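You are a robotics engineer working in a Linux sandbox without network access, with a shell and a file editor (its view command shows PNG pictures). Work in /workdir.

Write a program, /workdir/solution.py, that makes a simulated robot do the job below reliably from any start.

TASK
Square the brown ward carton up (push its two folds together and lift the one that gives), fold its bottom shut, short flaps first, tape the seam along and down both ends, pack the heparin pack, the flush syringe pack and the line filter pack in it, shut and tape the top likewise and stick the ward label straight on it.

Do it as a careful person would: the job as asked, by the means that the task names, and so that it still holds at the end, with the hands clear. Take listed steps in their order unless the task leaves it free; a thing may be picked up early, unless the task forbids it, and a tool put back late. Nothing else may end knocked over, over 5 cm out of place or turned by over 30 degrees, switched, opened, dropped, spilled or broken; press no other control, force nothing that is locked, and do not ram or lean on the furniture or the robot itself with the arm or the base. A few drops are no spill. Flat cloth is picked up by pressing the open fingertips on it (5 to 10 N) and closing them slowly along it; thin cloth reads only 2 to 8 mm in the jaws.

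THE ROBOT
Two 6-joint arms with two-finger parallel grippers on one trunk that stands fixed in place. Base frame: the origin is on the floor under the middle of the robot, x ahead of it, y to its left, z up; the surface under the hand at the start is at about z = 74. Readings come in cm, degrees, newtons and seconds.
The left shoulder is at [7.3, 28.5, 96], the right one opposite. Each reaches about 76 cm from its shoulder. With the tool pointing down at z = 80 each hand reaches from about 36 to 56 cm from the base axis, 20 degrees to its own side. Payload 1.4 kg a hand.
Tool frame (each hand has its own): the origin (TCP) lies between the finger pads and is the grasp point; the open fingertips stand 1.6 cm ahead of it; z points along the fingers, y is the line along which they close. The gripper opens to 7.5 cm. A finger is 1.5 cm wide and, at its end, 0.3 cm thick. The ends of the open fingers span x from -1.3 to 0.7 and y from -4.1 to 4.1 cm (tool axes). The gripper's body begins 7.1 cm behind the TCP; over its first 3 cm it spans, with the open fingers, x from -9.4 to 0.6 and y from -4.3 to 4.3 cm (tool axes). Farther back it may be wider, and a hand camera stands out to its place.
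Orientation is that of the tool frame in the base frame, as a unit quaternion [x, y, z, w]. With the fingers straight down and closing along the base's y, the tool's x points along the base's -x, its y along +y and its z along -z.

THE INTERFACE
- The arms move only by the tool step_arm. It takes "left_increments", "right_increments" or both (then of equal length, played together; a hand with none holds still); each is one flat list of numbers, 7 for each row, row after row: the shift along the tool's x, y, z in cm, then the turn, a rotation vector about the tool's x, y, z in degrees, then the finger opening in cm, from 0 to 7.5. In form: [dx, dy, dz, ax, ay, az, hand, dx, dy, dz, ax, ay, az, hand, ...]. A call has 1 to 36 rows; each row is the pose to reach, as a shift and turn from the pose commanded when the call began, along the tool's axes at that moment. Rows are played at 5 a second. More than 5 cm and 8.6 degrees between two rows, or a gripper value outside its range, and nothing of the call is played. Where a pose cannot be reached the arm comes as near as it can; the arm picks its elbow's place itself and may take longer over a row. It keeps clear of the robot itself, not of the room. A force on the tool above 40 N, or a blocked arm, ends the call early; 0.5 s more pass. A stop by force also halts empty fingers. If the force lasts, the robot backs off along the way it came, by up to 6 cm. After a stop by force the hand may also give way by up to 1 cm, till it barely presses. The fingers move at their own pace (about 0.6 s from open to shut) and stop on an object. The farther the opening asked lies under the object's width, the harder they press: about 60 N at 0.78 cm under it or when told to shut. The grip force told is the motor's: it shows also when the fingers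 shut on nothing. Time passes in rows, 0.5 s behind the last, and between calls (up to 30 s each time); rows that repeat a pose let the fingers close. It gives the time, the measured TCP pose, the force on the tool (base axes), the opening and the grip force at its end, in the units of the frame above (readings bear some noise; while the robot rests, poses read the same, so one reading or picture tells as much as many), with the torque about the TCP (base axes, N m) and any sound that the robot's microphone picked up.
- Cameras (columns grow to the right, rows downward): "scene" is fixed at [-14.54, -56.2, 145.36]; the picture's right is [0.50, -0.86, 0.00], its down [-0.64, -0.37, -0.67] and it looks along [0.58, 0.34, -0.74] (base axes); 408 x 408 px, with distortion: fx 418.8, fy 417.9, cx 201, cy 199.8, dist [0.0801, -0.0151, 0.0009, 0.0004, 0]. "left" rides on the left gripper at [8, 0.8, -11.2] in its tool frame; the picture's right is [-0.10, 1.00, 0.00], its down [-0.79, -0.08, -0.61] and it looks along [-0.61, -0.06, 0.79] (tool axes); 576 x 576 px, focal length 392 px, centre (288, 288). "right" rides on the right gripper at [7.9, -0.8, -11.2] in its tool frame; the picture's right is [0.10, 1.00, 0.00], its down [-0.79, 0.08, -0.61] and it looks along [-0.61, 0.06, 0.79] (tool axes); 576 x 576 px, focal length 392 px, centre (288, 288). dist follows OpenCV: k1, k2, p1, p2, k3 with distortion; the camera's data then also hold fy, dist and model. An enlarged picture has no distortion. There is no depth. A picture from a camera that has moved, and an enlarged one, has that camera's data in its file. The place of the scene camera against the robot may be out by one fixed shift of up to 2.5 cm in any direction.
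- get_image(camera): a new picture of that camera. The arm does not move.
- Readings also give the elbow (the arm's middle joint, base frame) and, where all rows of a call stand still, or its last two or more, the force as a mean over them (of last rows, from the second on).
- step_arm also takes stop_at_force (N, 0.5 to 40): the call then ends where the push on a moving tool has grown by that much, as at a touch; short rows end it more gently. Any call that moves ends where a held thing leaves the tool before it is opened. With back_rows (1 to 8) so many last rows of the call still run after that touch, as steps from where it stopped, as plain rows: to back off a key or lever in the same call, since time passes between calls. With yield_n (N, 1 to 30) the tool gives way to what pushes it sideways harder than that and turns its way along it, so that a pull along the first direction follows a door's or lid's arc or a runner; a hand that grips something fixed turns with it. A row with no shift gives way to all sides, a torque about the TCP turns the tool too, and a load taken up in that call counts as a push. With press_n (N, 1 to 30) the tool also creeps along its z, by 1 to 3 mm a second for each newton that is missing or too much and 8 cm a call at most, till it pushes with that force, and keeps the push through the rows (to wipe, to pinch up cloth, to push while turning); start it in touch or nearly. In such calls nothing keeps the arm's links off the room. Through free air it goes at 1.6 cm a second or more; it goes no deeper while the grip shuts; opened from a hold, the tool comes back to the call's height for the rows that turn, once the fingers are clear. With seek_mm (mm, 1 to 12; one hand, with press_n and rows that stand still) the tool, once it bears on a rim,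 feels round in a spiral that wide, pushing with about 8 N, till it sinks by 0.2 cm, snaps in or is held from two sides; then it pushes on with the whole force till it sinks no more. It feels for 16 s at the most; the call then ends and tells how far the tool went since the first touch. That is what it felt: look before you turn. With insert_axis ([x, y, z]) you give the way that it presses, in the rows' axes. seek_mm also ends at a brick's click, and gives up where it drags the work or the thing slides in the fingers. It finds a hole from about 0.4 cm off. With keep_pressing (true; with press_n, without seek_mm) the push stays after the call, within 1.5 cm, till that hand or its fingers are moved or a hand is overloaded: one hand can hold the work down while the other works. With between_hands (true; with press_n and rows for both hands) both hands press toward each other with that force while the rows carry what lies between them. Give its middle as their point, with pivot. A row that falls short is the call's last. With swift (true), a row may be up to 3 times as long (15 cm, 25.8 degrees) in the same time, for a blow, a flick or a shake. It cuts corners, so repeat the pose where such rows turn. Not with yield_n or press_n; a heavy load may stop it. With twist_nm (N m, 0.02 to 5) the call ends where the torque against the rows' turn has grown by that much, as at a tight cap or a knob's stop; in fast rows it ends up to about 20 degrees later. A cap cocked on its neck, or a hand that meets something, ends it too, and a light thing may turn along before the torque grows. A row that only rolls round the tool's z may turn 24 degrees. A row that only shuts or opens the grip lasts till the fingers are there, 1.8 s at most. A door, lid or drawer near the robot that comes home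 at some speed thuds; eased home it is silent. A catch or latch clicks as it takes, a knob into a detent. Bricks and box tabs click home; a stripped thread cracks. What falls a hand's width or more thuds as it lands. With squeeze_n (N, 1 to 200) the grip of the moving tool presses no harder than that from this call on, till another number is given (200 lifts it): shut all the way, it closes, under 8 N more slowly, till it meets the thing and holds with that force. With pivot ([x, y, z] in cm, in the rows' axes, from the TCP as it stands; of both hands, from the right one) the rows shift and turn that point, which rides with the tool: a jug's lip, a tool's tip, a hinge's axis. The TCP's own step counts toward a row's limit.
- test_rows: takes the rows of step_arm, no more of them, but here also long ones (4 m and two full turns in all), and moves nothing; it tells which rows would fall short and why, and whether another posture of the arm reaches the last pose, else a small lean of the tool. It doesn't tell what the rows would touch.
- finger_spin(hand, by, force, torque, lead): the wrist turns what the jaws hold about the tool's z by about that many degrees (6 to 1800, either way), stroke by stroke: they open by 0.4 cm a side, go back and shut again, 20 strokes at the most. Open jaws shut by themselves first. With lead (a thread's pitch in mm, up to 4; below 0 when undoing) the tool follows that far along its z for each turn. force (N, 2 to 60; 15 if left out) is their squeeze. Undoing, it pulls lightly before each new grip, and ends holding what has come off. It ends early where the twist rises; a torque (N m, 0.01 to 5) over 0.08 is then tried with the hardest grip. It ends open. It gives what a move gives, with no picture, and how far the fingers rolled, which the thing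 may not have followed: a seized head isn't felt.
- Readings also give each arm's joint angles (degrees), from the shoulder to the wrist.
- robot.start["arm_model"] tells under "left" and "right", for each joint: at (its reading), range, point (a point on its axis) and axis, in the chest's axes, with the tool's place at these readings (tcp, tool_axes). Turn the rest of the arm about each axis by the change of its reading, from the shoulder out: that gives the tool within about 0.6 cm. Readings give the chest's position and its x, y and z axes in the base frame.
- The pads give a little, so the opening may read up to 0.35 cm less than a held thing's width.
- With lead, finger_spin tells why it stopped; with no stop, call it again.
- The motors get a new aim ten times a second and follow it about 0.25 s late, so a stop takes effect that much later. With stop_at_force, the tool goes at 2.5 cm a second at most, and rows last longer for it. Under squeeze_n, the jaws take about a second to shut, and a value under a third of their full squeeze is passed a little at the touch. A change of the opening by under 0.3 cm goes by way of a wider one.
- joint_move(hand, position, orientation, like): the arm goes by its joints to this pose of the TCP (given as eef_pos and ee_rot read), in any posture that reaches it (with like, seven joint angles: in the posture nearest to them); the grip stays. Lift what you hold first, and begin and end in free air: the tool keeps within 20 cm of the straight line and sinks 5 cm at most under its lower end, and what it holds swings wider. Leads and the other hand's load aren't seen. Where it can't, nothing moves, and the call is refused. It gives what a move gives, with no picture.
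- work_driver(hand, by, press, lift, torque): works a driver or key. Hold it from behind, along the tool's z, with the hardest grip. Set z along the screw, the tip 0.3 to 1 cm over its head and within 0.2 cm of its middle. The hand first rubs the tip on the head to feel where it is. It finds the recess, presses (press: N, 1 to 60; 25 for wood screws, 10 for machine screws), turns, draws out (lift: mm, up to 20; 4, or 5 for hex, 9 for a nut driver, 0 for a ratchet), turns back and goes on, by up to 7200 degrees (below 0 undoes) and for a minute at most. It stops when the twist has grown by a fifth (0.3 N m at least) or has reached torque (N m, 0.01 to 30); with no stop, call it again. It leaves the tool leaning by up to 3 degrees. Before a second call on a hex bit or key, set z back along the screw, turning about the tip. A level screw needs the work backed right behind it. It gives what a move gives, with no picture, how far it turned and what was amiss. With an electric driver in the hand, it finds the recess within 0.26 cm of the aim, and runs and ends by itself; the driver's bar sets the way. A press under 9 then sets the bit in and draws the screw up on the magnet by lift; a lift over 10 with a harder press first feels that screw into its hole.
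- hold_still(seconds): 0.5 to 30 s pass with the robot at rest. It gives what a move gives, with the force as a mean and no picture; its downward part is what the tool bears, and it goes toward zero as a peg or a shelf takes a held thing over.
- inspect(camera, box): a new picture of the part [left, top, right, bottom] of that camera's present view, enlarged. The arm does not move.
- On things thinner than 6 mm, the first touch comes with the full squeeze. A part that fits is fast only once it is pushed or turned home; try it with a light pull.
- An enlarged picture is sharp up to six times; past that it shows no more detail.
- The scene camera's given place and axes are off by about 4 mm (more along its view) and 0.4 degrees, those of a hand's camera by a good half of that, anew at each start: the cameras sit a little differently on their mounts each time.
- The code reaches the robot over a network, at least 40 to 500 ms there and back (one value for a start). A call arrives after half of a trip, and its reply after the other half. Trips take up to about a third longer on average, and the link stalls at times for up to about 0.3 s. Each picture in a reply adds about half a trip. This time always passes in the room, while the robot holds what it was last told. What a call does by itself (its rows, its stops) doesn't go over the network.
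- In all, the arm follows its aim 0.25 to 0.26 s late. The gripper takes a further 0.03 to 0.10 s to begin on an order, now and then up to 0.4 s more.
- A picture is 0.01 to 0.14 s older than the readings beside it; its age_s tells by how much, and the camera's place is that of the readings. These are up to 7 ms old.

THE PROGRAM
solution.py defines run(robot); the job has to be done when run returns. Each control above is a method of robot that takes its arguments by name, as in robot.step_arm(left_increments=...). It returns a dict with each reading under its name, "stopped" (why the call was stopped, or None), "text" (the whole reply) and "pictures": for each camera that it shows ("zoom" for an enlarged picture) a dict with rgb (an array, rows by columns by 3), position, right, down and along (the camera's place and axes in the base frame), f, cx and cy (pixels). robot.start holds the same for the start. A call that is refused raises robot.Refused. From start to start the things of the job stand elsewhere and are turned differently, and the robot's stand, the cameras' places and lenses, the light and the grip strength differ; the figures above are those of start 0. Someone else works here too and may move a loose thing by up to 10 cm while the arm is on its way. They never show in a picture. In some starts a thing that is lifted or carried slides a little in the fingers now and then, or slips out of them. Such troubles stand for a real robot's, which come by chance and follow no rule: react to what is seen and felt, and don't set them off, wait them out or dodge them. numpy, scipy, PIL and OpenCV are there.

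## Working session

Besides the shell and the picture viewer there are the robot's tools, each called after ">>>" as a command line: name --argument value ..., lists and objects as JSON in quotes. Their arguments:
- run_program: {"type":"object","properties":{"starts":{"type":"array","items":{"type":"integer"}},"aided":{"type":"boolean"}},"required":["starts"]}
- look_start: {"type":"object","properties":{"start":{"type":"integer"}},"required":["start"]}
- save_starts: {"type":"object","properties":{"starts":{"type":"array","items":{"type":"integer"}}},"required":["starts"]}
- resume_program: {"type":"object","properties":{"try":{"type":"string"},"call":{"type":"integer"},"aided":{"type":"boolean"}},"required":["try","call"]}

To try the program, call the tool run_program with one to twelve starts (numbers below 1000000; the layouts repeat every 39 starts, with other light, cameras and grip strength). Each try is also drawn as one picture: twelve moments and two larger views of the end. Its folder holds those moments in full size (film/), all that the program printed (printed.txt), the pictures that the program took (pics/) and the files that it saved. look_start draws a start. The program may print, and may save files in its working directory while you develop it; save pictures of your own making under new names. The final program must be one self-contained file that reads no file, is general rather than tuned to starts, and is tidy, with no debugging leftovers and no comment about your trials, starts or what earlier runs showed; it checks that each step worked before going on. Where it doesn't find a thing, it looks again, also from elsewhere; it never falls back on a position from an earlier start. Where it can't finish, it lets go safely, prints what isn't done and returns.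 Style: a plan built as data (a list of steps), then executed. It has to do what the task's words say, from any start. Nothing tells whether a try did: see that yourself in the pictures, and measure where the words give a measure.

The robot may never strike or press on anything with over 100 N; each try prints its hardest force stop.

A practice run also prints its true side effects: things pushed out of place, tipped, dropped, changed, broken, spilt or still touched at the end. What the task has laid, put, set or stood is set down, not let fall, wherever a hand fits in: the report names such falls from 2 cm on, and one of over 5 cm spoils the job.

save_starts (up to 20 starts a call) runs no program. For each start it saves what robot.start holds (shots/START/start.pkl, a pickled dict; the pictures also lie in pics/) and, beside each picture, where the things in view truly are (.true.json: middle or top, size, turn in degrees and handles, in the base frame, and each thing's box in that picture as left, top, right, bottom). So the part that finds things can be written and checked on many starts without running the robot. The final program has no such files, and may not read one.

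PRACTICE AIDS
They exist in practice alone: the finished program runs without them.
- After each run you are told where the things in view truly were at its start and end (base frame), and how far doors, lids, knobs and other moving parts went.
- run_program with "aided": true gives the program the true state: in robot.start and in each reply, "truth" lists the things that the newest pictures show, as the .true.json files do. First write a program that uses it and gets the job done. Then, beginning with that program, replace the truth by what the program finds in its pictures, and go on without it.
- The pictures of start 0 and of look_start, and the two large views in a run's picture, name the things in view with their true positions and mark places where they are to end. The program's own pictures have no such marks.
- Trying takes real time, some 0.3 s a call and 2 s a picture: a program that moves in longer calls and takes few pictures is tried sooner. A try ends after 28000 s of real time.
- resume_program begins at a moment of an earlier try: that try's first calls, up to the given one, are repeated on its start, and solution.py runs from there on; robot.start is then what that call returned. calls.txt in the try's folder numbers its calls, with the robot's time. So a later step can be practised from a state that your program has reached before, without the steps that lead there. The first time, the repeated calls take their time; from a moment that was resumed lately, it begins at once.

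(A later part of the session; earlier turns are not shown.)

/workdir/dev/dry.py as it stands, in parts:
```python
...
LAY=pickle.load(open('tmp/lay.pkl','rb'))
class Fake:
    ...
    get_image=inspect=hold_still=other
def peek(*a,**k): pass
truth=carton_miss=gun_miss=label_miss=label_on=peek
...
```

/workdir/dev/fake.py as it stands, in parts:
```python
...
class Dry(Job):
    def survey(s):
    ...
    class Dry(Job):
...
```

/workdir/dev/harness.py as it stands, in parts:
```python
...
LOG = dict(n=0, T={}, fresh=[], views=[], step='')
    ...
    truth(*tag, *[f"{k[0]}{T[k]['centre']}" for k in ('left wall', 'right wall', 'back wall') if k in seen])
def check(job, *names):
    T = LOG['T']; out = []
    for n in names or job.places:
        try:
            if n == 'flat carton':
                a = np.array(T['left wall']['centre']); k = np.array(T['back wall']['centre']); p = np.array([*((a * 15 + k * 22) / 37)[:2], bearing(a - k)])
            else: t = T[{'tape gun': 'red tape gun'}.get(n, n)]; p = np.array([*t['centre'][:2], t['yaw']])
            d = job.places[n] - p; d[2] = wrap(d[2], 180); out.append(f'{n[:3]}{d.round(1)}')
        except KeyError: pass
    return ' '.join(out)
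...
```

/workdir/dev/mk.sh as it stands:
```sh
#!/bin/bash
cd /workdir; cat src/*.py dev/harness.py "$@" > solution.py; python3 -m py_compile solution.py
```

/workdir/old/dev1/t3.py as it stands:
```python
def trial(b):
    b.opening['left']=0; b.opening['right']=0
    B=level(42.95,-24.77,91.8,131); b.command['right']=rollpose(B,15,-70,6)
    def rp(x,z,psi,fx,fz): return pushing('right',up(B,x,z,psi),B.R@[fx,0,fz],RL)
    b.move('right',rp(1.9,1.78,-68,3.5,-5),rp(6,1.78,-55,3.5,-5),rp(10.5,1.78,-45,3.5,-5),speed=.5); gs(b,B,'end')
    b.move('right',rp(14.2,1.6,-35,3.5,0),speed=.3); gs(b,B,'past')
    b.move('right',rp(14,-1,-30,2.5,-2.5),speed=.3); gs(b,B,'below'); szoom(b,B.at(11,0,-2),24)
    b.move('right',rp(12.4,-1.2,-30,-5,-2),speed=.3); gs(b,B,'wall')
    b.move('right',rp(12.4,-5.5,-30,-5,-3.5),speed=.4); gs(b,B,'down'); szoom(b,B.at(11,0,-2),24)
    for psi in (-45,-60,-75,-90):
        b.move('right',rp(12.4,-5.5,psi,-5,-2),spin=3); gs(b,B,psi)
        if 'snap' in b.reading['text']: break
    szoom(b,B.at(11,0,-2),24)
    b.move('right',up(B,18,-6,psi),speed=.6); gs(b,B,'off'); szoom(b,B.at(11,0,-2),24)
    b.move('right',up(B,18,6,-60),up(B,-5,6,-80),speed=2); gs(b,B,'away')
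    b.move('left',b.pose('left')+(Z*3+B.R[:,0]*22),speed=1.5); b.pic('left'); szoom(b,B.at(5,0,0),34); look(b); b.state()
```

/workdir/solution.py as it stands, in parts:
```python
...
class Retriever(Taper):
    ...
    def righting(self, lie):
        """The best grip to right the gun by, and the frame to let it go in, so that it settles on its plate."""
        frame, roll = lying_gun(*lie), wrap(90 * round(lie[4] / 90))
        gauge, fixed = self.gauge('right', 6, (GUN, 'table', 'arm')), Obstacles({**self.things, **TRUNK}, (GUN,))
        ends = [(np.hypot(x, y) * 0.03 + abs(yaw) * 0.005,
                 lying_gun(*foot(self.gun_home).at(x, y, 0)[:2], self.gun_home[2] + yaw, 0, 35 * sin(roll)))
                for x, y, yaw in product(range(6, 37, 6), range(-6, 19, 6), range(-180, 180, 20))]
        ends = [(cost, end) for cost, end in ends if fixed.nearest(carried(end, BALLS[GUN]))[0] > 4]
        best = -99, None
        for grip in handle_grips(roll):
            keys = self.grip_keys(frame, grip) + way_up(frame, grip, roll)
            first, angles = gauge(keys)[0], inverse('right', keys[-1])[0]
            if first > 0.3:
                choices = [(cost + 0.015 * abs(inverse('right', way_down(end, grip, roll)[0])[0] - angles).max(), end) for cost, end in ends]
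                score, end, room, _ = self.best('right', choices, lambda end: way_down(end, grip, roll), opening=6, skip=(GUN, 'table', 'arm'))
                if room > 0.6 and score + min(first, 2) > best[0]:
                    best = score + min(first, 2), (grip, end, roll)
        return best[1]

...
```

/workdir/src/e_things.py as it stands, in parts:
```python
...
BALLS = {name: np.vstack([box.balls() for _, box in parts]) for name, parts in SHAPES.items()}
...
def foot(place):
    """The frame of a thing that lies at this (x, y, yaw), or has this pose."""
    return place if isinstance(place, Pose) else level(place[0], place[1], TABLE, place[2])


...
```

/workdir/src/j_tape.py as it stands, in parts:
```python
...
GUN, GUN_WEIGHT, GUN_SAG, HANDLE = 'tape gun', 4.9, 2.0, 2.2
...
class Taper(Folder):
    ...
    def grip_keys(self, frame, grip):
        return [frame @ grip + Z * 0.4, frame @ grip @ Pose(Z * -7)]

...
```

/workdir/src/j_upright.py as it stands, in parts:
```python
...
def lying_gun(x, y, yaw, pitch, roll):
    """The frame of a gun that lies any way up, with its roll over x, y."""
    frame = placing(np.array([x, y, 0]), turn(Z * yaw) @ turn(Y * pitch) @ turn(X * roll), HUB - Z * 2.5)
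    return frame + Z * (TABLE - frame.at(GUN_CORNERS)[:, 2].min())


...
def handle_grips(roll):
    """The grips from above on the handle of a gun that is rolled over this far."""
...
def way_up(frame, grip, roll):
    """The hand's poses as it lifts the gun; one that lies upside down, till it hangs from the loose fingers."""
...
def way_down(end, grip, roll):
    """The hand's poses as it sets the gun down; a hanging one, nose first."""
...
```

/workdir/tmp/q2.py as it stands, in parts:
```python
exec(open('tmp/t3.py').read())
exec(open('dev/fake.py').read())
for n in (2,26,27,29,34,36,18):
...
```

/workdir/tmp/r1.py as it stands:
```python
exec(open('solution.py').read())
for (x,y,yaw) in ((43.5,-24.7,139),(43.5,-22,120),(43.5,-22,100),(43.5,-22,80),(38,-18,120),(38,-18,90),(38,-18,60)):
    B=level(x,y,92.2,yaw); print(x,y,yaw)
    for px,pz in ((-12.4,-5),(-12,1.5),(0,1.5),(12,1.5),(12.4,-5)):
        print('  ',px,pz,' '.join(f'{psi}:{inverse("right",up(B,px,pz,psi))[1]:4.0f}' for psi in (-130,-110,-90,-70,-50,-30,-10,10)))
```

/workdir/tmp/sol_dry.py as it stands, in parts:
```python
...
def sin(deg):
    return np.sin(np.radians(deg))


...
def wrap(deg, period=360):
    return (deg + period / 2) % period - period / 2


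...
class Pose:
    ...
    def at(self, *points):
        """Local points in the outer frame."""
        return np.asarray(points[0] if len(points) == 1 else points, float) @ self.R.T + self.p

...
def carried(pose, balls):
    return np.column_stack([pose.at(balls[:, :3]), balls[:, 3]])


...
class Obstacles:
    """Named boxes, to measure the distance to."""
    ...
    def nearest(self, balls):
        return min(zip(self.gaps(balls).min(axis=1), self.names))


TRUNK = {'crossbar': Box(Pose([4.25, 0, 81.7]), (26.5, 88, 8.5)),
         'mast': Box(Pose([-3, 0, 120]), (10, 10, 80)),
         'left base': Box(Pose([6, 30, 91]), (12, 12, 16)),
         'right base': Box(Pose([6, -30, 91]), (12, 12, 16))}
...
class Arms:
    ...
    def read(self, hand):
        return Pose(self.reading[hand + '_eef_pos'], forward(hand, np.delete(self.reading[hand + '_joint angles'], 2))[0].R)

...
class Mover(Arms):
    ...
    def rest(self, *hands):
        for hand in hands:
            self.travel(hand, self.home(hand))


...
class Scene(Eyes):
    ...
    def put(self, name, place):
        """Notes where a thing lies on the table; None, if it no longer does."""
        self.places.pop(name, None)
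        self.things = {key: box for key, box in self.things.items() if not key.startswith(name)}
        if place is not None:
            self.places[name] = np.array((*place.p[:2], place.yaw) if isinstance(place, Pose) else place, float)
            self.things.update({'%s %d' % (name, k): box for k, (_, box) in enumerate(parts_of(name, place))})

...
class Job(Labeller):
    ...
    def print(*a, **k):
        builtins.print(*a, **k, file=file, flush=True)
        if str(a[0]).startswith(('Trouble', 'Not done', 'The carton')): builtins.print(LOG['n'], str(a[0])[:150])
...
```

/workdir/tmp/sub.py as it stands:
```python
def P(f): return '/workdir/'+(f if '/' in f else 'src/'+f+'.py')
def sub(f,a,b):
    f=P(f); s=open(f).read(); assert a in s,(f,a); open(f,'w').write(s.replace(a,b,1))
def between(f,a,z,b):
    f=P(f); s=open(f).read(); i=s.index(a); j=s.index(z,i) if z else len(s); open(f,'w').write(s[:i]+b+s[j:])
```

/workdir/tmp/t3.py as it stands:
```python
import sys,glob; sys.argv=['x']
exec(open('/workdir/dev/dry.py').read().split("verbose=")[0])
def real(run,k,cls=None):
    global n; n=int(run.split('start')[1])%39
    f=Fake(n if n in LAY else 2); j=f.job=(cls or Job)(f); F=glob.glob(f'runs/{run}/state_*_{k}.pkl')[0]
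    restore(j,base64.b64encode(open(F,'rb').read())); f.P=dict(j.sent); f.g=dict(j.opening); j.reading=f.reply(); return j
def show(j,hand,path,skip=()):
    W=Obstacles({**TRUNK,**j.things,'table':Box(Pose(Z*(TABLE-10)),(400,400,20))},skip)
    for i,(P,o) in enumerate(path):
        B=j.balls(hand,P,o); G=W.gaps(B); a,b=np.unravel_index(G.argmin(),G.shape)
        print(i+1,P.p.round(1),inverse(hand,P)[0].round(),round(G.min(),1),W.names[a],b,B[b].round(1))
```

```bash
cd /workdir && cat > tmp/q4.py <<'E'
exec(open('tmp/t3.py').read())
exec(open('dev/fake.py').read())
n=34
f=Fake(n); j=f.job=Dry(f); j.truth=LAY[n]; j.survey(); j.rest('left','right'); self=j
for lie in ([48.5,-43.5,11,46,270],[42.9,-45.8,6,-9,271.5],[31.1,-51.2,8,-19,270],[21.2,-45.7,0,-4,270]):
    lie=np.array(lie,float); j.put(GUN,lying_gun(*lie))
    frame, roll = lying_gun(*lie), wrap(90 * round(lie[4] / 90))
    gauge, fixed = self.gauge('right', 6, (GUN, 'table', 'arm')), Obstacles({**self.things, **TRUNK}, (GUN,))
    ends = [lying_gun(*foot(self.gun_home).at(x, y, 0)[:2], self.gun_home[2] + yaw, 0, 35 * sin(roll)) for x, y, yaw in product(range(6, 37, 6), range(-6, 19, 6), range(-180, 180, 20))]
    G=np.array([fixed.nearest(carried(end, BALLS[GUN]))[0] for end in ends]); print(lie,(G>4).sum(),(G>2).sum(),(G>1).sum())
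    for grip in handle_grips(roll):
        keys = self.grip_keys(frame, grip) + way_up(frame, grip, roll)
        r=[gauge([k]) for k in keys]
        if r[0][0]>0: print('  ',grip.p[0],grip.R[:,2].round(1),grip.R[:,0].round(1),[(round(float(a),1),b) for a,b in r],[round(float(max([gauge(way_down(e,grip,roll))[0] for e,g in zip(ends,G) if g>t],default=-9)),1) for t in (4,2)])
E
OMP_NUM_THREADS=1 timeout 300 python3 tmp/q4.py
```

```text
[ 48.5 -43.5  11.   46.  270. ] 7 31 49
   -9.0 [ 0.7  0.7 -0. ] [-0.7  0.7 -0. ] [(3.0, 'reach'), (-0.3, 'reach'), (-1.4, 'reach')] [0.2, 0.6]
[ 42.9 -45.8   6.   -9.  271.5] 7 31 49
   -9.0 [ 0.3  1.  -0. ] [-1.   0.3 -0. ] [(3.1, 'crossbar'), (7.0, 'right base'), (6.9, 'right base')] [0.4, 1.7]
   -9.0 [ 0.5  0.9 -0. ] [ 0.9 -0.5  0. ] [(0.1, 'reach'), (0.1, 'crossbar'), (1.3, 'reach')] [-2.2, 1.9]
   -9.0 [ 0.5  0.9 -0. ] [-0.9  0.5 -0. ] [(2.9, 'crossbar'), (4.3, 'crossbar'), (6.6, 'right base')] [0.2, 1.5]
   -9.0 [ 0.7  0.7 -0. ] [ 0.7 -0.7  0. ] [(0.2, 'crossbar'), (-0.6, 'crossbar'), (0.7, 'crossbar')] [-5.3, 1.0]
   -9.0 [ 0.7  0.7 -0. ] [-0.7  0.7 -0. ] [(2.8, 'crossbar'), (1.9, 'crossbar'), (3.9, 'crossbar')] [0.2, 0.6]
[ 31.1 -51.2   8.  -19.  270. ] 7 31 49
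   -7.5 [ 0.  1. -0.] [1. 0. 0.] [(0.1, 'other work'), (3.4, 'other work'), (3.6, 'crossbar')] [-1.3, 3.3]
   -9.0 [-0.5  0.9 -0. ] [ 0.9  0.5 -0. ] [(2.0, 'reach'), (1.4, 'reach'), (2.4, 'reach')] [-2.9, 3.6]
   -9.0 [-0.3  1.  -0. ] [ 1.   0.3 -0. ] [(0.1, 'other work'), (4.2, 'reach'), (3.6, 'crossbar')] [-1.5, 3.2]
[ 21.2 -45.7   0.   -4.  270. ] 7 31 49
```

```bash
cd /workdir && cat > tmp/e1.py <<'E'
from sub import *
sub('j_upright',"        ends = [(cost, end) for cost, end in ends if fixed.nearest(carried(end, BALLS[GUN]))[0] > 4]\n",
"        ends = [(cost + max(0, 4 - gap) * 0.8, end) for cost, end in ends for gap in [fixed.nearest(carried(end, BALLS[GUN]))[0]] if gap > 1]\n")
between('dev/harness.py',"def peek(","def check(","def peek(job, *tag): print(f\"#{LOG['n']}\", *tag)\n")
E
PYTHONPATH=tmp python3 tmp/e1.py; dev/mk.sh dev/r1.py; OMP_NUM_THREADS=1 timeout 300 python3 dev/dry.py 27 | cut -c1-200; cp solution.py old/sol_100.py
```

```text
27 [ 41. -24. 124.] 467 21 50s 0  lay:1841 r table -0.7|grip:416 r table -0.7|run_gun:2045 r arm -1.6|roll:32 r arm -0.0|roll:32 r arm -0.1|run_gun:2045 r arm -1.8
```

>>> run_program --starts '[91,99,117,118,119,120,121,122,123,124,125,126]' --aided true

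```text
start 91: the program ran to its end; ended at 2305 s after 1050 calls; force stops 1, the hardest at 41 N; side effects: none; picture: runs/100_start91/film.png
truly, at the start (base frame, cm): brown ward carton middle [32.4, -4.9, 74.2], turned -125.0 degrees; heparin pack middle [49.1, 13.8, 76.1], turned -67.0 degrees; brown ward carton inside top [28.5, -2.3, 81.8], turned -125.0 degrees; flush syringe pack middle [58.2, 2.9, 75.8], turned 62.0 degrees; line filter pack middle [53.8, -12.9, 76.0], turned 91.0 degrees; ward label middle [72.4, -0.4, 81.5], turned -145.0 degrees; brown ward carton left bottom flap middle [27.1, 2.9, 74.8], turned to 0.0 degrees (shut 90.0, open 0.0); brown ward carton back top flap middle [31.4, -22.4, 75.1], turned to 0.0 degrees (shut 90.0, open 0.0); carton leaflet middle [55.1, -43.4, 87.3], turned -134.0 degrees; brown ward carton left wall middle [34.3, -2.0, 74.8], turned to 2.0 degrees (shut 90.0, open 0.0); brown ward carton front bottom flap middle [24.8, 0.3, 74.2], turned to 0.0 degrees (shut 90.0, open 0.0); brown ward carton back wall middle [23.9, -17.3, 75.1], turned to 178.0 degrees (shut 90.0, open 0.0); brown ward carton front top flap middle [39.9, -10.1, 74.2], turned to 0.0 degrees (shut 90.0, open 0.0); brown ward carton left top flap middle [41.6, -7.0, 74.8], turned to 0.0 degrees (shut 90.0, open 0.0); red tape gun middle [18.3, -40.9, 76.9], turned -43.0 degrees; brown ward carton back bottom flap middle [16.3, -12.1, 75.1], turned to 0.0 degrees (shut 90.0, open 0.0)
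truly, at the end (base frame, cm): ward label middle [40.7, -16.0, 85.0], turned -150.0 degrees; red tape gun middle [19.7, -44.1, 76.9], turned -4.0 degrees; blue band vial middle [3.7, -57.5, 77.5], turned -165.0 degrees; green band vial middle [9.3, -63.0, 77.5], turned -125.0 degrees; yellow band vial middle [-1.8, -52.0, 77.5], turned -105.0 degrees; red band vial middle [-7.3, -46.5, 77.5], turned -145.0 degrees; brown ward carton back wall middle [31.5, -21.8, 79.5], turned to 90.2 degrees (shut 90.0, open 0.0); brown ward carton back top flap middle [34.7, -19.8, 84.8], turned to 90.1 degrees (shut 90.0, open 0.0); green vial adapter middle [-14.4, -54.2, 75.7], turned 45.0 degrees; brown ward carton left wall middle [32.0, -8.3, 79.5], turned to 89.8 degrees (shut 90.0, open 0.0); brown ward carton left top flap middle [34.1, -11.5, 84.4], turned to 90.0 degrees (shut 90.0, open 0.0); brown ward carton front top flap middle [41.2, -15.7, 84.8], turned to 90.3 degrees (shut 90.0, open 0.0); blue vial adapter middle [-19.3, -59.2, 75.7], turned 45.0 degrees; neck plate middle [-5.2, -78.3, 74.6], turned -134.0 degrees
truly, parts that move: brown ward carton left bottom flap turns from 90 (shut) to 0 (open) degrees: 0 at the start, -45.9 to 150.7 on the way, 89.7 at the end; brown ward carton back top flap turns from 90 (shut) to 0 (open) degrees: 0 at the start, -3 to 90.4 on the way, 90.1 at the end; brown ward carton left wall turns from 90 (shut) to 0 (open) degrees: 2 at the start, 2 to 135 on the way, 89.8 at the end; brown ward carton front bottom flap turns from 90 (shut) to 0 (open) degrees: 0 at the start, 0 to 90.6 on the way, 90 at the end; brown ward carton back wall turns from 90 (shut) to 0 (open) degrees: 178 at the start, 45 to 178 on the way, 90.2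 at the end; brown ward carton front top flap turns from 90 (shut) to 0 (open) degrees: 0 at the start, -2 to 90.4 on the way, 90.3 at the end; brown ward carton left top flap turns from 90 (shut) to 0 (open) degrees: 0 at the start, -1.2 to 135.5 on the way, 90 at the end; brown ward carton back bottom flap turns from 90 (shut) to 0 (open) degrees: 0 at the start, -1.5 to 90.6 on the way, 90 at the end
95 Trouble while trying to lay the tape gun ready: there is no place to lay the tape gun ready
641 Trouble while trying to tape the top: stopped in row 18 (left hand): the force on the tool passed its limit at 41 N (the readings are from after the s
746 Trouble while trying to tape the top: right hand out of reach, approached as far as the arm can: row 1 (row 1: the arm would meet the robot's body; sh
755 Trouble while freeing the hands: left hand out of reach, approached as far as the arm can: row 18 (row 18: joint 4 at its end (1 is at the shoulder); 
756 Trouble while freeing the hands: the left hand does not reach that far
779 Trouble while trying to tape the top: no room for the right hand (leaflet)
957 Trouble while trying to put the tape gun back: there is no room to turn the tape gun
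966 Trouble while trying to put the tape gun back: there is no room to turn the tape gun
1027 Trouble while trying to put the tape gun back: the tape gun does not slide back to its place
1035 Trouble while trying to put the tape gun back: there is no room to turn the tape gun
1049 Trouble while trying to put the tape gun back: there is no room to turn the tape gun
1050 Not done: put the tape gun back; clear the hands

start 99: the program ran to its end; ended at 1546 s after 778 calls; force stops 0; side effects: none; picture: runs/100_start99/film.png
truly, at the start (base frame, cm): brown ward carton middle [34.0, -36.5, 74.2], turned -107.0 degrees; heparin pack middle [58.1, -29.7, 76.1], turned 151.0 degrees; brown ward carton inside top [29.5, -35.2, 81.8], turned -107.0 degrees; flush syringe pack middle [50.6, -1.2, 75.8], turned -149.0 degrees; line filter pack middle [41.9, -10.6, 76.0], turned -25.0 degrees; ward label middle [70.5, -21.8, 81.5], turned -125.0 degrees; brown ward carton back bottom flap middle [20.9, -48.3, 75.1], turned to 0.0 degrees (shut 90.0, open 0.0); brown ward carton front bottom flap middle [25.2, -33.9, 74.2], turned to 0.0 degrees (shut 90.0, open 0.0); brown ward carton back wall middle [29.7, -50.9, 75.1], turned to 178.0 degrees (shut 90.0, open 0.0); brown ward carton left bottom flap middle [26.6, -30.6, 74.8], turned to 0.0 degrees (shut 90.0, open 0.0); brown ward carton left wall middle [35.0, -33.1, 74.8], turned to 2.0 degrees (shut 90.0, open 0.0); brown ward carton right wall middle [28.7, -54.3, 74.4], turned to 2.0 degrees (shut 90.0, open 0.0); brown ward carton back top flap middle [38.5, -53.5, 75.1], turned to 0.0 degrees (shut 90.0, open 0.0); brown ward carton front top flap middle [42.7, -39.1, 74.2],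 turned to 0.0 degrees (shut 90.0, open 0.0); brown ward carton left top flap middle [43.4, -35.6, 74.8], turned to 0.0 degrees (shut 90.0, open 0.0); brown ward carton right top flap middle [37.1, -56.7, 74.4], turned to -0.0 degrees (shut 90.0, open 0.0)
truly, at the end (base frame, cm): brown ward carton middle [48.0, -19.9, 79.5], turned -58.0 degrees; ward label middle [38.2, -23.5, 85.0], turned -146.0 degrees; red tape gun middle [9.8, -63.4, 76.9], turned -29.0 degrees; brown ward carton back wall middle [35.0, -28.1, 79.5], turned to 90.3 degrees (shut 90.0, open 0.0); brown ward carton back top flap middle [38.3, -26.1, 84.8], turned to 90.3 degrees (shut 90.0, open 0.0); brown ward carton left top flap middle [37.6, -17.8, 84.4], turned to 90.0 degrees (shut 90.0, open 0.0); brown ward carton left wall middle [35.6, -14.6, 79.5], turned to 89.7 degrees (shut 90.0, open 0.0); brown ward carton front top flap middle [44.8, -22.0, 84.8], turned to 90.2 degrees (shut 90.0, open 0.0); yellow band vial middle [-8.8, -73.2, 77.5], turned -105.0 degrees; red band vial middle [-14.4, -67.7, 77.5], turned -145.0 degrees; blue band vial middle [-3.3, -78.7, 77.5], turned -165.0 degrees; green band vial middle [2.2, -84.2, 77.5], turned -125.0 degrees
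truly, parts that move: brown ward carton back bottom flap turns from 90 (shut) to 0 (open) degrees: 0 at the start, -0.9 to 90.3 on the way, 90 at the end; brown ward carton front bottom flap turns from 90 (shut) to 0 (open) degrees: 0 at the start, 0 to 90.4 on the way, 90 at the end; brown ward carton back wall turns from 90 (shut) to 0 (open) degrees: 178 at the start, 45 to 178 on the way, 90.3 at the end; brown ward carton left bottom flap turns from 90 (shut) to 0 (open) degrees: 0 at the start, -44.7 to 151.1 on the way, 89.7 at the end; brown ward carton left wall turns from 90 (shut) to 0 (open) degrees: 2 at the start, 2 to 135 on the way, 89.7 at the end; brown ward carton right wall turns from 90 (shut) to 0 (open) degrees: 2 at the start, 2 to 135 on the way, 89.7 at the end; brown ward carton back top flap turns from 90 (shut) to 0 (open) degrees: 0 at the start, -1.6 to 90.4 on the way, 90.3 at the end; brown ward carton front top flap turns from 90 (shut) to 0 (open) degrees: 0 at the start, -0.3 to 90.4 on the way, 90.2 at the end
778 The carton is packed, taped and labelled.

start 117: the program ran to its end; ended at 1784 s after 772 calls; force stops 0; side effects: none; picture: runs/100_start117/film.png
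truly, at the start (base frame, cm): brown ward carton middle [37.5, -28.8, 74.2], turned -164.0 degrees; heparin pack middle [34.0, 0.5, 76.1], turned -114.0 degrees; brown ward carton inside top [36.2, -24.3, 81.8], turned -164.0 degrees; flush syringe pack middle [45.1, -2.9, 75.8], turned 50.0 degrees; line filter pack middle [53.1, -7.5, 76.0], turned -124.0 degrees; ward label middle [61.2, -15.2, 81.5], turned -102.0 degrees; brown ward carton back top flap middle [25.6, -41.7, 75.1], turned to 0.0 degrees (shut 90.0, open 0.0); brown ward carton back wall middle [23.1, -32.9, 75.1], turned to 178.0 degrees (shut 90.0, open 0.0); brown ward carton front top flap middle [40.0, -37.6, 74.2], turned to 0.0 degrees (shut 90.0, open 0.0); brown ward carton left top flap middle [43.3, -36.2, 74.8], turned to 0.0 degrees (shut 90.0, open 0.0); brown ward carton left wall middle [40.9, -27.8, 74.8], turned to 2.0 degrees (shut 90.0, open 0.0); brown ward carton back bottom flap middle [20.6, -24.1, 75.1], turned to 0.0 degrees (shut 90.0, open 0.0); brown ward carton right bottom flap middle [17.3, -25.5, 74.4], turned to -0.0 degrees (shut 90.0, open 0.0); brown ward carton front bottom flap middle [35.0, -20.0, 74.2], turned to 0.0 degrees (shut 90.0, open 0.0); brown ward carton left bottom flap middle [38.5, -19.4, 74.8], turned to 0.0 degrees (shut 90.0, open 0.0); carton leaflet middle [53.3, -52.2, 87.3], turned -132.0 degrees
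truly, at the end (base frame, cm): brown ward carton middle [46.2, -17.9, 79.5], turned -59.0 degrees; ward label middle [41.5, -20.1, 85.0], turned -152.0 degrees; red tape gun middle [6.3, -60.6, 76.9], turned -36.0 degrees; brown ward carton back wall middle [33.0, -25.8, 79.5], turned to 90.1 degrees (shut 90.0, open 0.0); brown ward carton back top flap middle [36.3, -23.9, 84.8], turned to 90.3 degrees (shut 90.0, open 0.0); brown ward carton right top flap middle [43.4, -28.2, 84.4], turned to 90.0 degrees (shut 90.0, open 0.0); green band vial middle [-1.4, -73.6, 77.5], turned -125.0 degrees; brown ward carton right wall middle [45.3, -31.5, 79.5], turned to 89.9 degrees (shut 90.0, open 0.0); brown ward carton left wall middle [33.8, -12.3, 79.5], turned to 89.9 degrees (shut 90.0, open 0.0); brown ward carton left top flap middle [35.8, -15.5, 84.4], turned to 90.0 degrees (shut 90.0, open 0.0); brown ward carton front top flap middle [42.9, -19.9, 84.8], turned to 90.3 degrees (shut 90.0, open 0.0); carton leaflet middle [53.3, -52.2, 87.3], turned -132.0 degrees
truly, parts that move: brown ward carton back top flap turns from 90 (shut) to 0 (open) degrees: 0 at the start, -1.7 to 90.4 on the way, 90.3 at the end; brown ward carton back wall turns from 90 (shut) to 0 (open) degrees: 178 at the start, 45 to 178 on the way, 90.1 at the end; brown ward carton front top flap turns from 90 (shut) to 0 (open) degrees: 0 at the start, -2 to 90.4 on the way, 90.3 at the end; brown ward carton left top flap turns from 90 (shut) to 0 (open) degrees: 0 at the start, -14.9 to 135.4 on the way, 90 at the end; brown ward carton left wall turns from 90 (shut) to 0 (open) degrees: 2 at the start, 2 to 135 on the way, 89.9 at the end; brown ward carton back bottom flap turns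 from 90 (shut) to 0 (open) degrees: 0 at the start, -1.5 to 90.4 on the way, 90 at the end; brown ward carton right bottom flap turns from 90 (shut) to 0 (open) degrees: -0 at the start, -0.4 to 147.3 on the way, 89.7 at the end; brown ward carton front bottom flap turns from 90 (shut) to 0 (open) degrees: 0 at the start, -0.2 to 90.4 on the way, 90 at the end
772 The carton is packed, taped and labelled.

start 118: the program ran to its end; ended at 1572 s after 733 calls; force stops 0; side effects: none; picture: runs/100_start118/film.png
truly, at the start (base frame, cm): brown ward carton middle [43.0, -26.1, 74.2], turned -142.0 degrees; heparin pack middle [46.0, -3.5, 76.1], turned 29.0 degrees; brown ward carton inside top [40.1, -22.3, 81.8], turned -142.0 degrees; flush syringe pack middle [58.2, -8.7, 75.8], turned -10.0 degrees; line filter pack middle [66.9, -1.1, 76.0], turned 161.0 degrees; ward label middle [74.9, -19.0, 81.5], turned -150.0 degrees; brown ward carton back bottom flap middle [25.5, -28.0, 75.1], turned to 0.0 degrees (shut 90.0, open 0.0); brown ward carton front bottom flap middle [37.4, -18.8, 74.2], turned to 0.0 degrees (shut 90.0, open 0.0); brown ward carton back wall middle [31.1, -35.2, 75.1], turned to 178.0 degrees (shut 90.0, open 0.0); brown ward carton left bottom flap middle [40.5, -17.0, 74.8], turned to 0.0 degrees (shut 90.0, open 0.0); brown ward carton left wall middle [45.8, -23.9, 74.8], turned to 2.0 degrees (shut 90.0, open 0.0); brown ward carton right wall middle [28.3, -37.4, 74.4], turned to 2.0 degrees (shut 90.0, open 0.0); brown ward carton back top flap middle [36.7, -42.5, 75.1], turned to 0.0 degrees (shut 90.0, open 0.0); brown ward carton front top flap middle [48.6, -33.3, 74.2], turned to 0.0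 degrees (shut 90.0, open 0.0); brown ward carton left top flap middle [51.1, -30.9, 74.8], turned to 0.0 degrees (shut 90.0, open 0.0); brown ward carton right top flap middle [33.7, -44.3, 74.4], turned to -0.0 degrees (shut 90.0, open 0.0)
truly, at the end (base frame, cm): brown ward carton middle [50.3, -17.5, 79.5], turned -54.0 degrees; ward label middle [41.5, -23.5, 85.0], turned -142.0 degrees; red tape gun middle [14.7, -57.2, 76.9], turned -15.0 degrees; brown ward carton back wall middle [37.9, -26.7, 79.5], turned to 90.3 degrees (shut 90.0, open 0.0); yellow band vial middle [-1.8, -66.1, 77.5], turned -105.0 degrees; brown ward carton back top flap middle [41.0, -24.4, 84.8], turned to 90.3 degrees (shut 90.0, open 0.0); blue band vial middle [3.7, -71.6, 77.5], turned -165.0 degrees; red band vial middle [-7.3, -60.6, 77.5], turned -145.0 degrees; green band vial middle [9.2, -77.1, 77.5], turned -125.0 degrees; brown ward carton left top flap middle [39.8, -16.2, 84.4], turned to 90.0 degrees (shut 90.0, open 0.0); brown ward carton right wall middle [50.7, -31.1, 79.5], turned to 89.7 degrees (shut 90.0, open 0.0); brown ward carton front top flap middle [47.2, -19.8, 84.8], turned to 90.1 degrees (shut 90.0, open 0.0); carton leaflet middle [56.6, -58.0, 87.3], turned -132.0 degrees; brown ward carton left wall middle [37.5, -13.1, 79.5], turned to 89.7 degrees (shut 90.0, open 0.0)
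truly, parts that move: brown ward carton back bottom flap turns from 90 (shut) to 0 (open) degrees: 0 at the start, -1.2 to 90.3 on the way, 90 at the end; brown ward carton front bottom flap turns from 90 (shut) to 0 (open) degrees: 0 at the start, 0 to 90.4 on the way, 90 at the end; brown ward carton back wall turns from 90 (shut) to 0 (open) degrees: 178 at the start, 45 to 178 on the way, 90.3 at the end; brown ward carton left bottom flap turns from 90 (shut) to 0 (open) degrees: 0 at the start, -45.3 to 151.6 on the way, 89.7 at the end; brown ward carton left wall turns from 90 (shut) to 0 (open) degrees: 2 at the start, 2 to 135 on the way, 89.7 at the end; brown ward carton right wall turns from 90 (shut) to 0 (open) degrees: 2 at the start, 2 to 135 on the way, 89.7 at the end; brown ward carton back top flap turns from 90 (shut) to 0 (open) degrees: 0 at the start, -1.6 to 90.4 on the way, 90.3 at the end; brown ward carton front top flap turns from 90 (shut) to 0 (open) degrees: 0 at the start, -0.1 to 90.4 on the way, 90.1 at the end
733 The carton is packed, taped and labelled.

start 119: the program ran to its end; ended at 1603 s after 755 calls; force stops 0; side effects: none; picture: runs/100_start119/film.png
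truly, at the start (base frame, cm): brown ward carton middle [36.2, -20.7, 74.2], turned -135.0 degrees; heparin pack middle [48.9, 7.8, 76.1], turned 30.0 degrees; brown ward carton inside top [32.9, -17.3, 81.8], turned -135.0 degrees; flush syringe pack middle [65.5, -4.3, 75.8], turned 54.0 degrees; line filter pack middle [64.4, -23.6, 76.0], turned -12.0 degrees; ward label middle [70.1, -10.8, 81.5], turned -135.0 degrees; brown ward carton left bottom flap middle [32.5, -12.0, 74.8], turned to 0.0 degrees (shut 90.0, open 0.0); brown ward carton front bottom flap middle [29.7, -14.2, 74.2], turned to 0.0 degrees (shut 90.0, open 0.0); brown ward carton back wall middle [25.6, -31.3, 75.1], turned to 178.0 degrees (shut 90.0, open 0.0); brown ward carton left wall middle [38.7, -18.2, 74.8], turned to 2.0 degrees (shut 90.0, open 0.0); brown ward carton back bottom flap middle [19.1, -24.8, 75.1], turned to 0.0 degrees (shut 90.0, open 0.0); brown ward carton back top flap middle [32.1, -37.7, 75.1], turned to 0.0 degrees (shut 90.0, open 0.0); brown ward carton front top flap middle [42.7, -27.1, 74.2], turned to 0.0 degrees (shut 90.0, open 0.0); brown ward carton left top flap middle [44.9, -24.4, 74.8], turned to 0.0 degrees (shut 90.0, open 0.0); red tape gun middle [9.5, -52.1, 76.9], turned -35.0 degrees; carton leaflet middle [59.1, -54.2, 87.3], turned -135.0 degrees
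truly, at the end (base frame, cm): brown ward carton middle [50.8, -18.4, 79.5], turned -56.0 degrees; ward label middle [41.3, -24.0, 85.0], turned -145.0 degrees; red tape gun middle [9.0, -50.7, 76.9], turned -38.0 degrees; brown ward carton back wall middle [38.0, -27.0, 79.5], turned to 90.3 degrees (shut 90.0, open 0.0); blue band vial middle [0.2, -68.1, 77.5], turned -165.0 degrees; brown ward carton back top flap middle [41.2, -24.9, 84.8], turned to 90.1 degrees (shut 90.0, open 0.0); green band vial middle [5.7, -73.6, 77.5], turned -125.0 degrees; brown ward carton right top flap middle [48.5, -28.8, 84.4], turned to 89.8 degrees (shut 90.0, open 0.0); brown ward carton left top flap middle [40.3, -16.6, 84.4], turned to 89.8 degrees (shut 90.0, open 0.0); brown ward carton front top flap middle [47.6, -20.5, 84.8], turned to 90.1 degrees (shut 90.0, open 0.0); brown ward carton left wall middle [38.1, -13.5, 79.5], turned to 89.7 degrees (shut 90.0, open 0.0); carton leaflet middle [59.1, -54.2, 87.3], turned -135.0 degrees
truly, parts that move: brown ward carton left bottom flap turns from 90 (shut) to 0 (open) degrees: 0 at the start, -46 to 151.8 on the way, 89.7 at the end; brown ward carton front bottom flap turns from 90 (shut) to 0 (open) degrees: 0 at the start, -0.4 to 90.4 on the way, 90 at the end; brown ward carton back wall turns from 90 (shut) to 0 (open) degrees: 178 at the start, 45 to 178 on the way, 90.3 at the end; brown ward carton left wall turns from 90 (shut) to 0 (open) degrees: 2 at the start, 2 to 135 on the way, 89.7 at the end; brown ward carton back bottom flap turns from 90 (shut) to 0 (open) degrees: 0 at the start, 0 to 90.4 on the way, 90 at the end; brown ward carton back top flap turns from 90 (shut) to 0 (open) degrees: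 0 at the start, -2.4 to 90.4 on the way, 90.1 at the end; brown ward carton front top flap turns from 90 (shut) to 0 (open) degrees: 0 at the start, -0.5 to 90.4 on the way, 90.1 at the end; brown ward carton left top flap turns from 90 (shut) to 0 (open) degrees: 0 at the start, -0.4 to 135.5 on the way, 89.8 at the end
676 Trouble while trying to stick the label on: the label has not stayed on the carton
755 The carton is packed, taped and labelled.

start 120: the program ran to its end; ended at 1551 s after 734 calls; force stops 0; side effects: none; picture: runs/100_start120/film.png
truly, at the start (base frame, cm): heparin pack middle [51.6, 4.5, 76.1], turned -145.0 degrees; brown ward carton inside top [36.0, -31.7, 81.8], turned -131.0 degrees; flush syringe pack middle [52.7, -17.6, 75.8], turned 173.0 degrees; line filter pack middle [58.8, -29.7, 76.0], turned -33.0 degrees; ward label middle [71.8, -20.6, 81.5], turned -169.0 degrees; brown ward carton left bottom flap middle [35.3, -26.4, 74.8], turned to 0.0 degrees (shut 90.0, open 0.0); brown ward carton front bottom flap middle [32.7, -28.8, 74.2], turned to 0.0 degrees (shut 90.0, open 0.0); brown ward carton left wall middle [41.9, -32.1, 74.8], turned to 2.0 degrees (shut 90.0, open 0.0); brown ward carton back bottom flap middle [22.8, -40.1, 75.1], turned to 0.0 degrees (shut 90.0, open 0.0); brown ward carton back wall middle [29.7, -46.1, 75.1], turned to 178.0 degrees (shut 90.0, open 0.0); brown ward carton right bottom flap middle [20.8, -43.0, 74.4], turned to -0.0 degrees (shut 90.0, open 0.0); brown ward carton right wall middle [27.4, -48.7, 74.4], turned to 2.0 degrees (shut 90.0, open 0.0); brown ward carton left top flap middle [48.5, -37.8, 74.8], turned to 0.0 degrees (shut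 90.0, open 0.0); brown ward carton front top flap middle [46.5, -40.7, 74.2], turned to 0.0 degrees (shut 90.0, open 0.0); brown ward carton back top flap middle [36.6, -52.1, 75.1], turned to 0.0 degrees (shut 90.0, open 0.0); red tape gun middle [17.4, -63.2, 76.9], turned -17.0 degrees
truly, at the end (base frame, cm): brown ward carton middle [48.5, -19.3, 79.5], turned -55.0 degrees; ward label middle [44.9, -21.7, 85.0], turned -145.0 degrees; red tape gun middle [17.5, -63.1, 76.9], turned -16.0 degrees; brown ward carton back wall middle [36.0, -28.2, 79.5], turned to 90.3 degrees (shut 90.0, open 0.0); brown ward carton back top flap middle [39.1, -26.0, 84.8], turned to 90.1 degrees (shut 90.0, open 0.0); brown ward carton right top flap middle [46.5, -29.8, 84.4], turned to 90.0 degrees (shut 90.0, open 0.0); yellow band vial middle [-5.3, -69.6, 77.5], turned -105.0 degrees; brown ward carton left top flap middle [38.0, -17.8, 84.4], turned to 90.0 degrees (shut 90.0, open 0.0); red band vial middle [-10.8, -64.1, 77.5], turned -145.0 degrees; blue band vial middle [0.2, -75.2, 77.5], turned -165.0 degrees; brown ward carton front top flap middle [45.4, -21.5, 84.8], turned to 90.3 degrees (shut 90.0, open 0.0); green band vial middle [5.7, -80.7, 77.5], turned -125.0 degrees; brown ward carton left wall middle [35.8, -14.7, 79.5], turned to 89.7 degrees (shut 90.0, open 0.0)
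truly, parts that move: brown ward carton left bottom flap turns from 90 (shut) to 0 (open) degrees: 0 at the start, -45.1 to 148.6 on the way, 89.7 at the end; brown ward carton front bottom flap turns from 90 (shut) to 0 (open) degrees: 0 at the start, 0 to 90.4 on the way, 90 at the end; brown ward carton left wall turns from 90 (shut) to 0 (open) degrees: 2 at the start, 2 to 135 on the way, 89.7 at the end; brown ward carton back bottom flap turns from 90 (shut) to 0 (open) degrees: 0 at the start, -1.5 to 90.3 on the way, 90 at the end; brown ward carton back wall turns from 90 (shut) to 0 (open) degrees: 178 at the start, 45 to 178 on the way, 90.3 at the end; brown ward carton right bottom flap turns from 90 (shut) to 0 (open) degrees: -0 at the start, -0.4 to 150.4 on the way, 89.7 at the end; brown ward carton right wall turns from 90 (shut) to 0 (open) degrees: 2 at the start, 2 to 135 on the way, 89.7 at the end; brown ward carton left top flap turns from 90 (shut) to 0 (open) degrees: 0 at the start, -0.1 to 135.4 on the way, 90 at the end
734 The carton is packed, taped and labelled.

start 121: the program ran to its end; ended at 1726 s after 831 calls; force stops 0; side effects: none; picture: runs/100_start121/film.png
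truly, at the start (base frame, cm): brown ward carton middle [36.5, -16.7, 74.2], turned -132.0 degrees; heparin pack middle [41.7, 6.1, 76.1], turned -56.0 degrees; brown ward carton inside top [33.0, -13.5, 81.8], turned -132.0 degrees; flush syringe pack middle [57.6, 3.6, 75.8], turned 30.0 degrees; line filter pack middle [61.0, -12.5, 76.0], turned -48.0 degrees; ward label middle [69.7, -1.9, 81.5], turned -142.0 degrees; brown ward carton left wall middle [38.9, -14.1, 74.8], turned to 2.0 degrees (shut 90.0, open 0.0); brown ward carton back wall middle [26.5, -27.8, 75.1], turned to 178.0 degrees (shut 90.0, open 0.0); brown ward carton front top flap middle [43.3, -22.8, 74.2], turned to 0.0 degrees (shut 90.0, open 0.0); brown ward carton left top flap middle [45.4, -19.9, 74.8], turned to 0.0 degrees (shut 90.0, open 0.0); brown ward carton front bottom flap middle [29.8, -10.5, 74.2], turned to 0.0 degrees (shut 90.0, open 0.0); brown ward carton left bottom flap middle [32.4, -8.2, 74.8], turned to 0.0 degrees (shut 90.0, open 0.0); brown ward carton back top flap middle [33.2, -33.9, 75.1], turned to 0.0 degrees (shut 90.0, open 0.0); brown ward carton back bottom flap middle [19.7, -21.6, 75.1], turned to 0.0 degrees (shut 90.0, open 0.0); carton leaflet middle [60.8, -38.6, 87.3], turned -133.0 degrees; label feeder middle [71.3, -4.0, 77.7], turned -142.0 degrees
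truly, at the end (base frame, cm): brown ward carton middle [46.1, -11.7, 79.5], turned -57.0 degrees; ward label middle [42.0, -14.3, 85.0], turned -144.0 degrees; red tape gun middle [13.6, -50.6, 76.9], turned -42.0 degrees; blue band vial middle [0.2, -61.0, 77.5], turned -165.0 degrees; green band vial middle [5.7, -66.5, 77.5], turned -125.0 degrees; yellow band vial middle [-5.3, -55.5, 77.5], turned -105.0 degrees; brown ward carton back wall middle [33.1, -19.9, 79.5], turned to 89.8 degrees (shut 90.0, open 0.0); brown ward carton back top flap middle [36.3, -17.9, 84.8], turned to 90.3 degrees (shut 90.0, open 0.0); brown ward carton left wall middle [33.5, -6.4, 79.5], turned to 90.2 degrees (shut 90.0, open 0.0); brown ward carton left top flap middle [35.6, -9.6, 84.4], turned to 90.0 degrees (shut 90.0, open 0.0); brown ward carton right top flap middle [43.6, -22.0, 84.4], turned to 90.0 degrees (shut 90.0, open 0.0)
truly, parts that move: brown ward carton left wall turns from 90 (shut) to 0 (open) degrees: 2 at the start, 2 to 135 on the way, 90.2 at the end; brown ward carton back wall turns from 90 (shut) to 0 (open) degrees: 178 at the start, 45 to 178 on the way, 89.8 at the end; brown ward carton front top flap turns from 90 (shut) to 0 (open) degrees: 0 at the start, -1.8 to 90.4 on the way, 90.3 at the end; brown ward carton left top flap turns from 90 (shut) to 0 (open) degrees: 0 at the start, 0 to 135.5 on the way, 90 at the end; brown ward carton front bottom flap turns from 90 (shut) to 0 (open) degrees: 0 at the start, -0.1 to 90.4 on the way, 90 at the end; brown ward carton left bottom flap turns from 90 (shut) to 0 (open) degrees: 0 at the start, -45.7 to 151.5 on the way, 89.7 at the end; brown ward carton back top flap turns from 90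 (shut) to 0 (open) degrees: 0 at the start, -4.3 to 90.4 on the way, 90.3 at the end; brown ward carton back bottom flap turns from 90 (shut) to 0 (open) degrees: 0 at the start, -2.6 to 90.4 on the way, 90 at the end
186 Trouble while trying to lay the tape gun ready: right hand out of reach, approached as far as the arm can: row 3 (row 3: the arm would meet the robot'
831 The carton is packed, taped and labelled.

start 122: the program ran to its end; ended at 1605 s after 714 calls; force stops 0; side effects: none; picture: runs/100_start122/film.png
truly, at the start (base frame, cm): brown ward carton middle [40.4, -26.3, 74.2], turned -158.0 degrees; heparin pack middle [51.6, 2.1, 76.1], turned -4.0 degrees; brown ward carton inside top [38.6, -21.9, 81.8], turned -158.0 degrees; flush syringe pack middle [58.4, -9.7, 75.8], turned 42.0 degrees; line filter pack middle [64.0, -29.1, 76.0], turned 167.0 degrees; ward label middle [72.2, -12.1, 81.5], turned -127.0 degrees; brown ward carton back top flap middle [30.0, -40.4, 75.1], turned to 0.0 degrees (shut 90.0, open 0.0); brown ward carton back wall middle [26.5, -32.0, 75.1], turned to 178.0 degrees (shut 90.0, open 0.0); brown ward carton front top flap middle [43.8, -34.7, 74.2], turned to 0.0 degrees (shut 90.0, open 0.0); brown ward carton left top flap middle [46.9, -33.0, 74.8], turned to 0.0 degrees (shut 90.0, open 0.0); brown ward carton left wall middle [43.6, -25.0, 74.8], turned to 2.0 degrees (shut 90.0, open 0.0); brown ward carton back bottom flap middle [23.0, -23.6, 75.1], turned to 0.0 degrees (shut 90.0, open 0.0); brown ward carton right bottom flap middle [19.9, -25.3, 74.4], turned to -0.0 degrees (shut 90.0, open 0.0); brown ward carton front bottom flap middle [36.9, -17.8, 74.2],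 turned to 0.0 degrees (shut 90.0, open 0.0); brown ward carton left bottom flap middle [40.3, -16.9, 74.8], turned to 0.0 degrees (shut 90.0, open 0.0); red tape gun middle [16.7, -63.1, 76.9], turned -47.0 degrees
truly, at the end (base frame, cm): brown ward carton middle [52.4, -18.8, 79.5], turned -57.0 degrees; ward label middle [43.2, -24.0, 85.0], turned -149.0 degrees; red tape gun middle [16.5, -62.7, 76.9], turned -46.0 degrees; yellow band vial middle [-1.8, -66.1, 77.5], turned -105.0 degrees; blue band vial middle [3.7, -71.6, 77.5], turned -165.0 degrees; brown ward carton back wall middle [39.5, -27.1, 79.5], turned to 90.2 degrees (shut 90.0, open 0.0); brown ward carton back top flap middle [42.7, -25.1, 84.8], turned to 90.2 degrees (shut 90.0, open 0.0); green band vial middle [9.2, -77.1, 77.5], turned -125.0 degrees; brown ward carton right top flap middle [49.9, -29.2, 84.4], turned to 89.9 degrees (shut 90.0, open 0.0); brown ward carton left top flap middle [42.0, -16.8, 84.4], turned to 89.9 degrees (shut 90.0, open 0.0); brown ward carton right wall middle [52.0, -32.4, 79.5], turned to 89.8 degrees (shut 90.0, open 0.0); brown ward carton front top flap middle [49.2, -20.9, 84.8], turned to 90.2 degrees (shut 90.0, open 0.0)
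truly, parts that move: brown ward carton back top flap turns from 90 (shut) to 0 (open) degrees: 0 at the start, -1.5 to 90.4 on the way, 90.2 at the end; brown ward carton back wall turns from 90 (shut) to 0 (open) degrees: 178 at the start, 45 to 178 on the way, 90.2 at the end; brown ward carton front top flap turns from 90 (shut) to 0 (open) degrees: 0 at the start, 0 to 90.3 on the way, 90.2 at the end; brown ward carton left top flap turns from 90 (shut) to 0 (open) degrees: 0 at the start, 0 to 135.5 on the way, 89.9 at the end; brown ward carton left wall turns from 90 (shut) to 0 (open) degrees: 2 at the start, 2 to 135 on the way, 89.8 at the end; brown ward carton back bottom flap turns from 90 (shut) to 0 (open) degrees: 0 at the start, -1.5 to 90.3 on the way, 90 at the end; brown ward carton right bottom flap turns from 90 (shut) to 0 (open) degrees: -0 at the start, -0 to 153.3 on the way, 89.7 at the end; brown ward carton front bottom flap turns from 90 (shut) to 0 (open) degrees: 0 at the start, 0 to 90.4 on the way, 90 at the end
392 Trouble while trying to pack the line filter pack: stopped in row 5 (right hand): the held thing left the tool; the commanded pose is now the measured
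714 The carton is packed, taped and labelled.

start 123: the program ran to its end; ended at 1892 s after 787 calls; force stops 1, the hardest at 40 N; side effects: none; picture: runs/100_start123/film.png
truly, at the start (base frame, cm): brown ward carton middle [39.7, -24.2, 74.2], turned -135.0 degrees; heparin pack middle [43.3, -4.7, 76.1], turned 165.0 degrees; brown ward carton inside top [36.4, -20.9, 81.8], turned -135.0 degrees; flush syringe pack middle [61.0, -7.2, 75.8], turned -34.0 degrees; line filter pack middle [66.0, -26.0, 76.0], turned 177.0 degrees; ward label middle [73.7, -14.3, 81.5], turned -135.0 degrees; brown ward carton left bottom flap middle [36.0, -15.5, 74.8], turned to 0.0 degrees (shut 90.0, open 0.0); brown ward carton back bottom flap middle [22.7, -28.3, 75.1], turned to 0.0 degrees (shut 90.0, open 0.0); brown ward carton back wall middle [29.1, -34.8, 75.1], turned to 178.0 degrees (shut 90.0, open 0.0); brown ward carton front bottom flap middle [33.3, -17.7, 74.2], turned to 0.0 degrees (shut 90.0, open 0.0); brown ward carton back top flap middle [35.6, -41.2, 75.1], turned to 0.0 degrees (shut 90.0, open 0.0); brown ward carton left wall middle [42.2, -21.7, 74.8], turned to 2.0 degrees (shut 90.0, open 0.0); brown ward carton front top flap middle [46.2, -30.7, 74.2], turned to 0.0 degrees (shut 90.0, open 0.0); brown ward carton left top flap middle [48.4, -27.9, 74.8], turned to 0.0 degrees (shut 90.0, open 0.0); red tape gun middle [13.1, -55.7, 76.9], turned -35.0 degrees
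truly, at the end (base frame, cm): brown ward carton middle [48.6, -18.5, 79.5], turned -57.0 degrees; ward label middle [45.1, -20.8, 85.0], turned -149.0 degrees; red tape gun middle [13.4, -54.3, 76.9], turned -36.0 degrees; brown ward carton back wall middle [35.7, -26.9, 79.5], turned to 90.2 degrees (shut 90.0, open 0.0); brown ward carton back top flap middle [39.0, -24.8, 84.8], turned to 90.0 degrees (shut 90.0, open 0.0); yellow band vial middle [-1.8, -66.1, 77.5], turned -105.0 degrees; blue band vial middle [3.7, -71.6, 77.5], turned -165.0 degrees; brown ward carton right top flap middle [46.2, -28.9, 84.4], turned to 90.0 degrees (shut 90.0, open 0.0); green band vial middle [9.2, -77.1, 77.5], turned -125.0 degrees; brown ward carton right wall middle [48.3, -32.1, 79.5], turned to 89.8 degrees (shut 90.0, open 0.0); brown ward carton left top flap middle [38.2, -16.5, 84.4], turned to 90.0 degrees (shut 90.0, open 0.0); brown ward carton front top flap middle [45.4, -20.6, 84.8], turned to 90.3 degrees (shut 90.0, open 0.0); brown ward carton left wall middle [36.1, -13.3, 79.5], turned to 89.8 degrees (shut 90.0, open 0.0)
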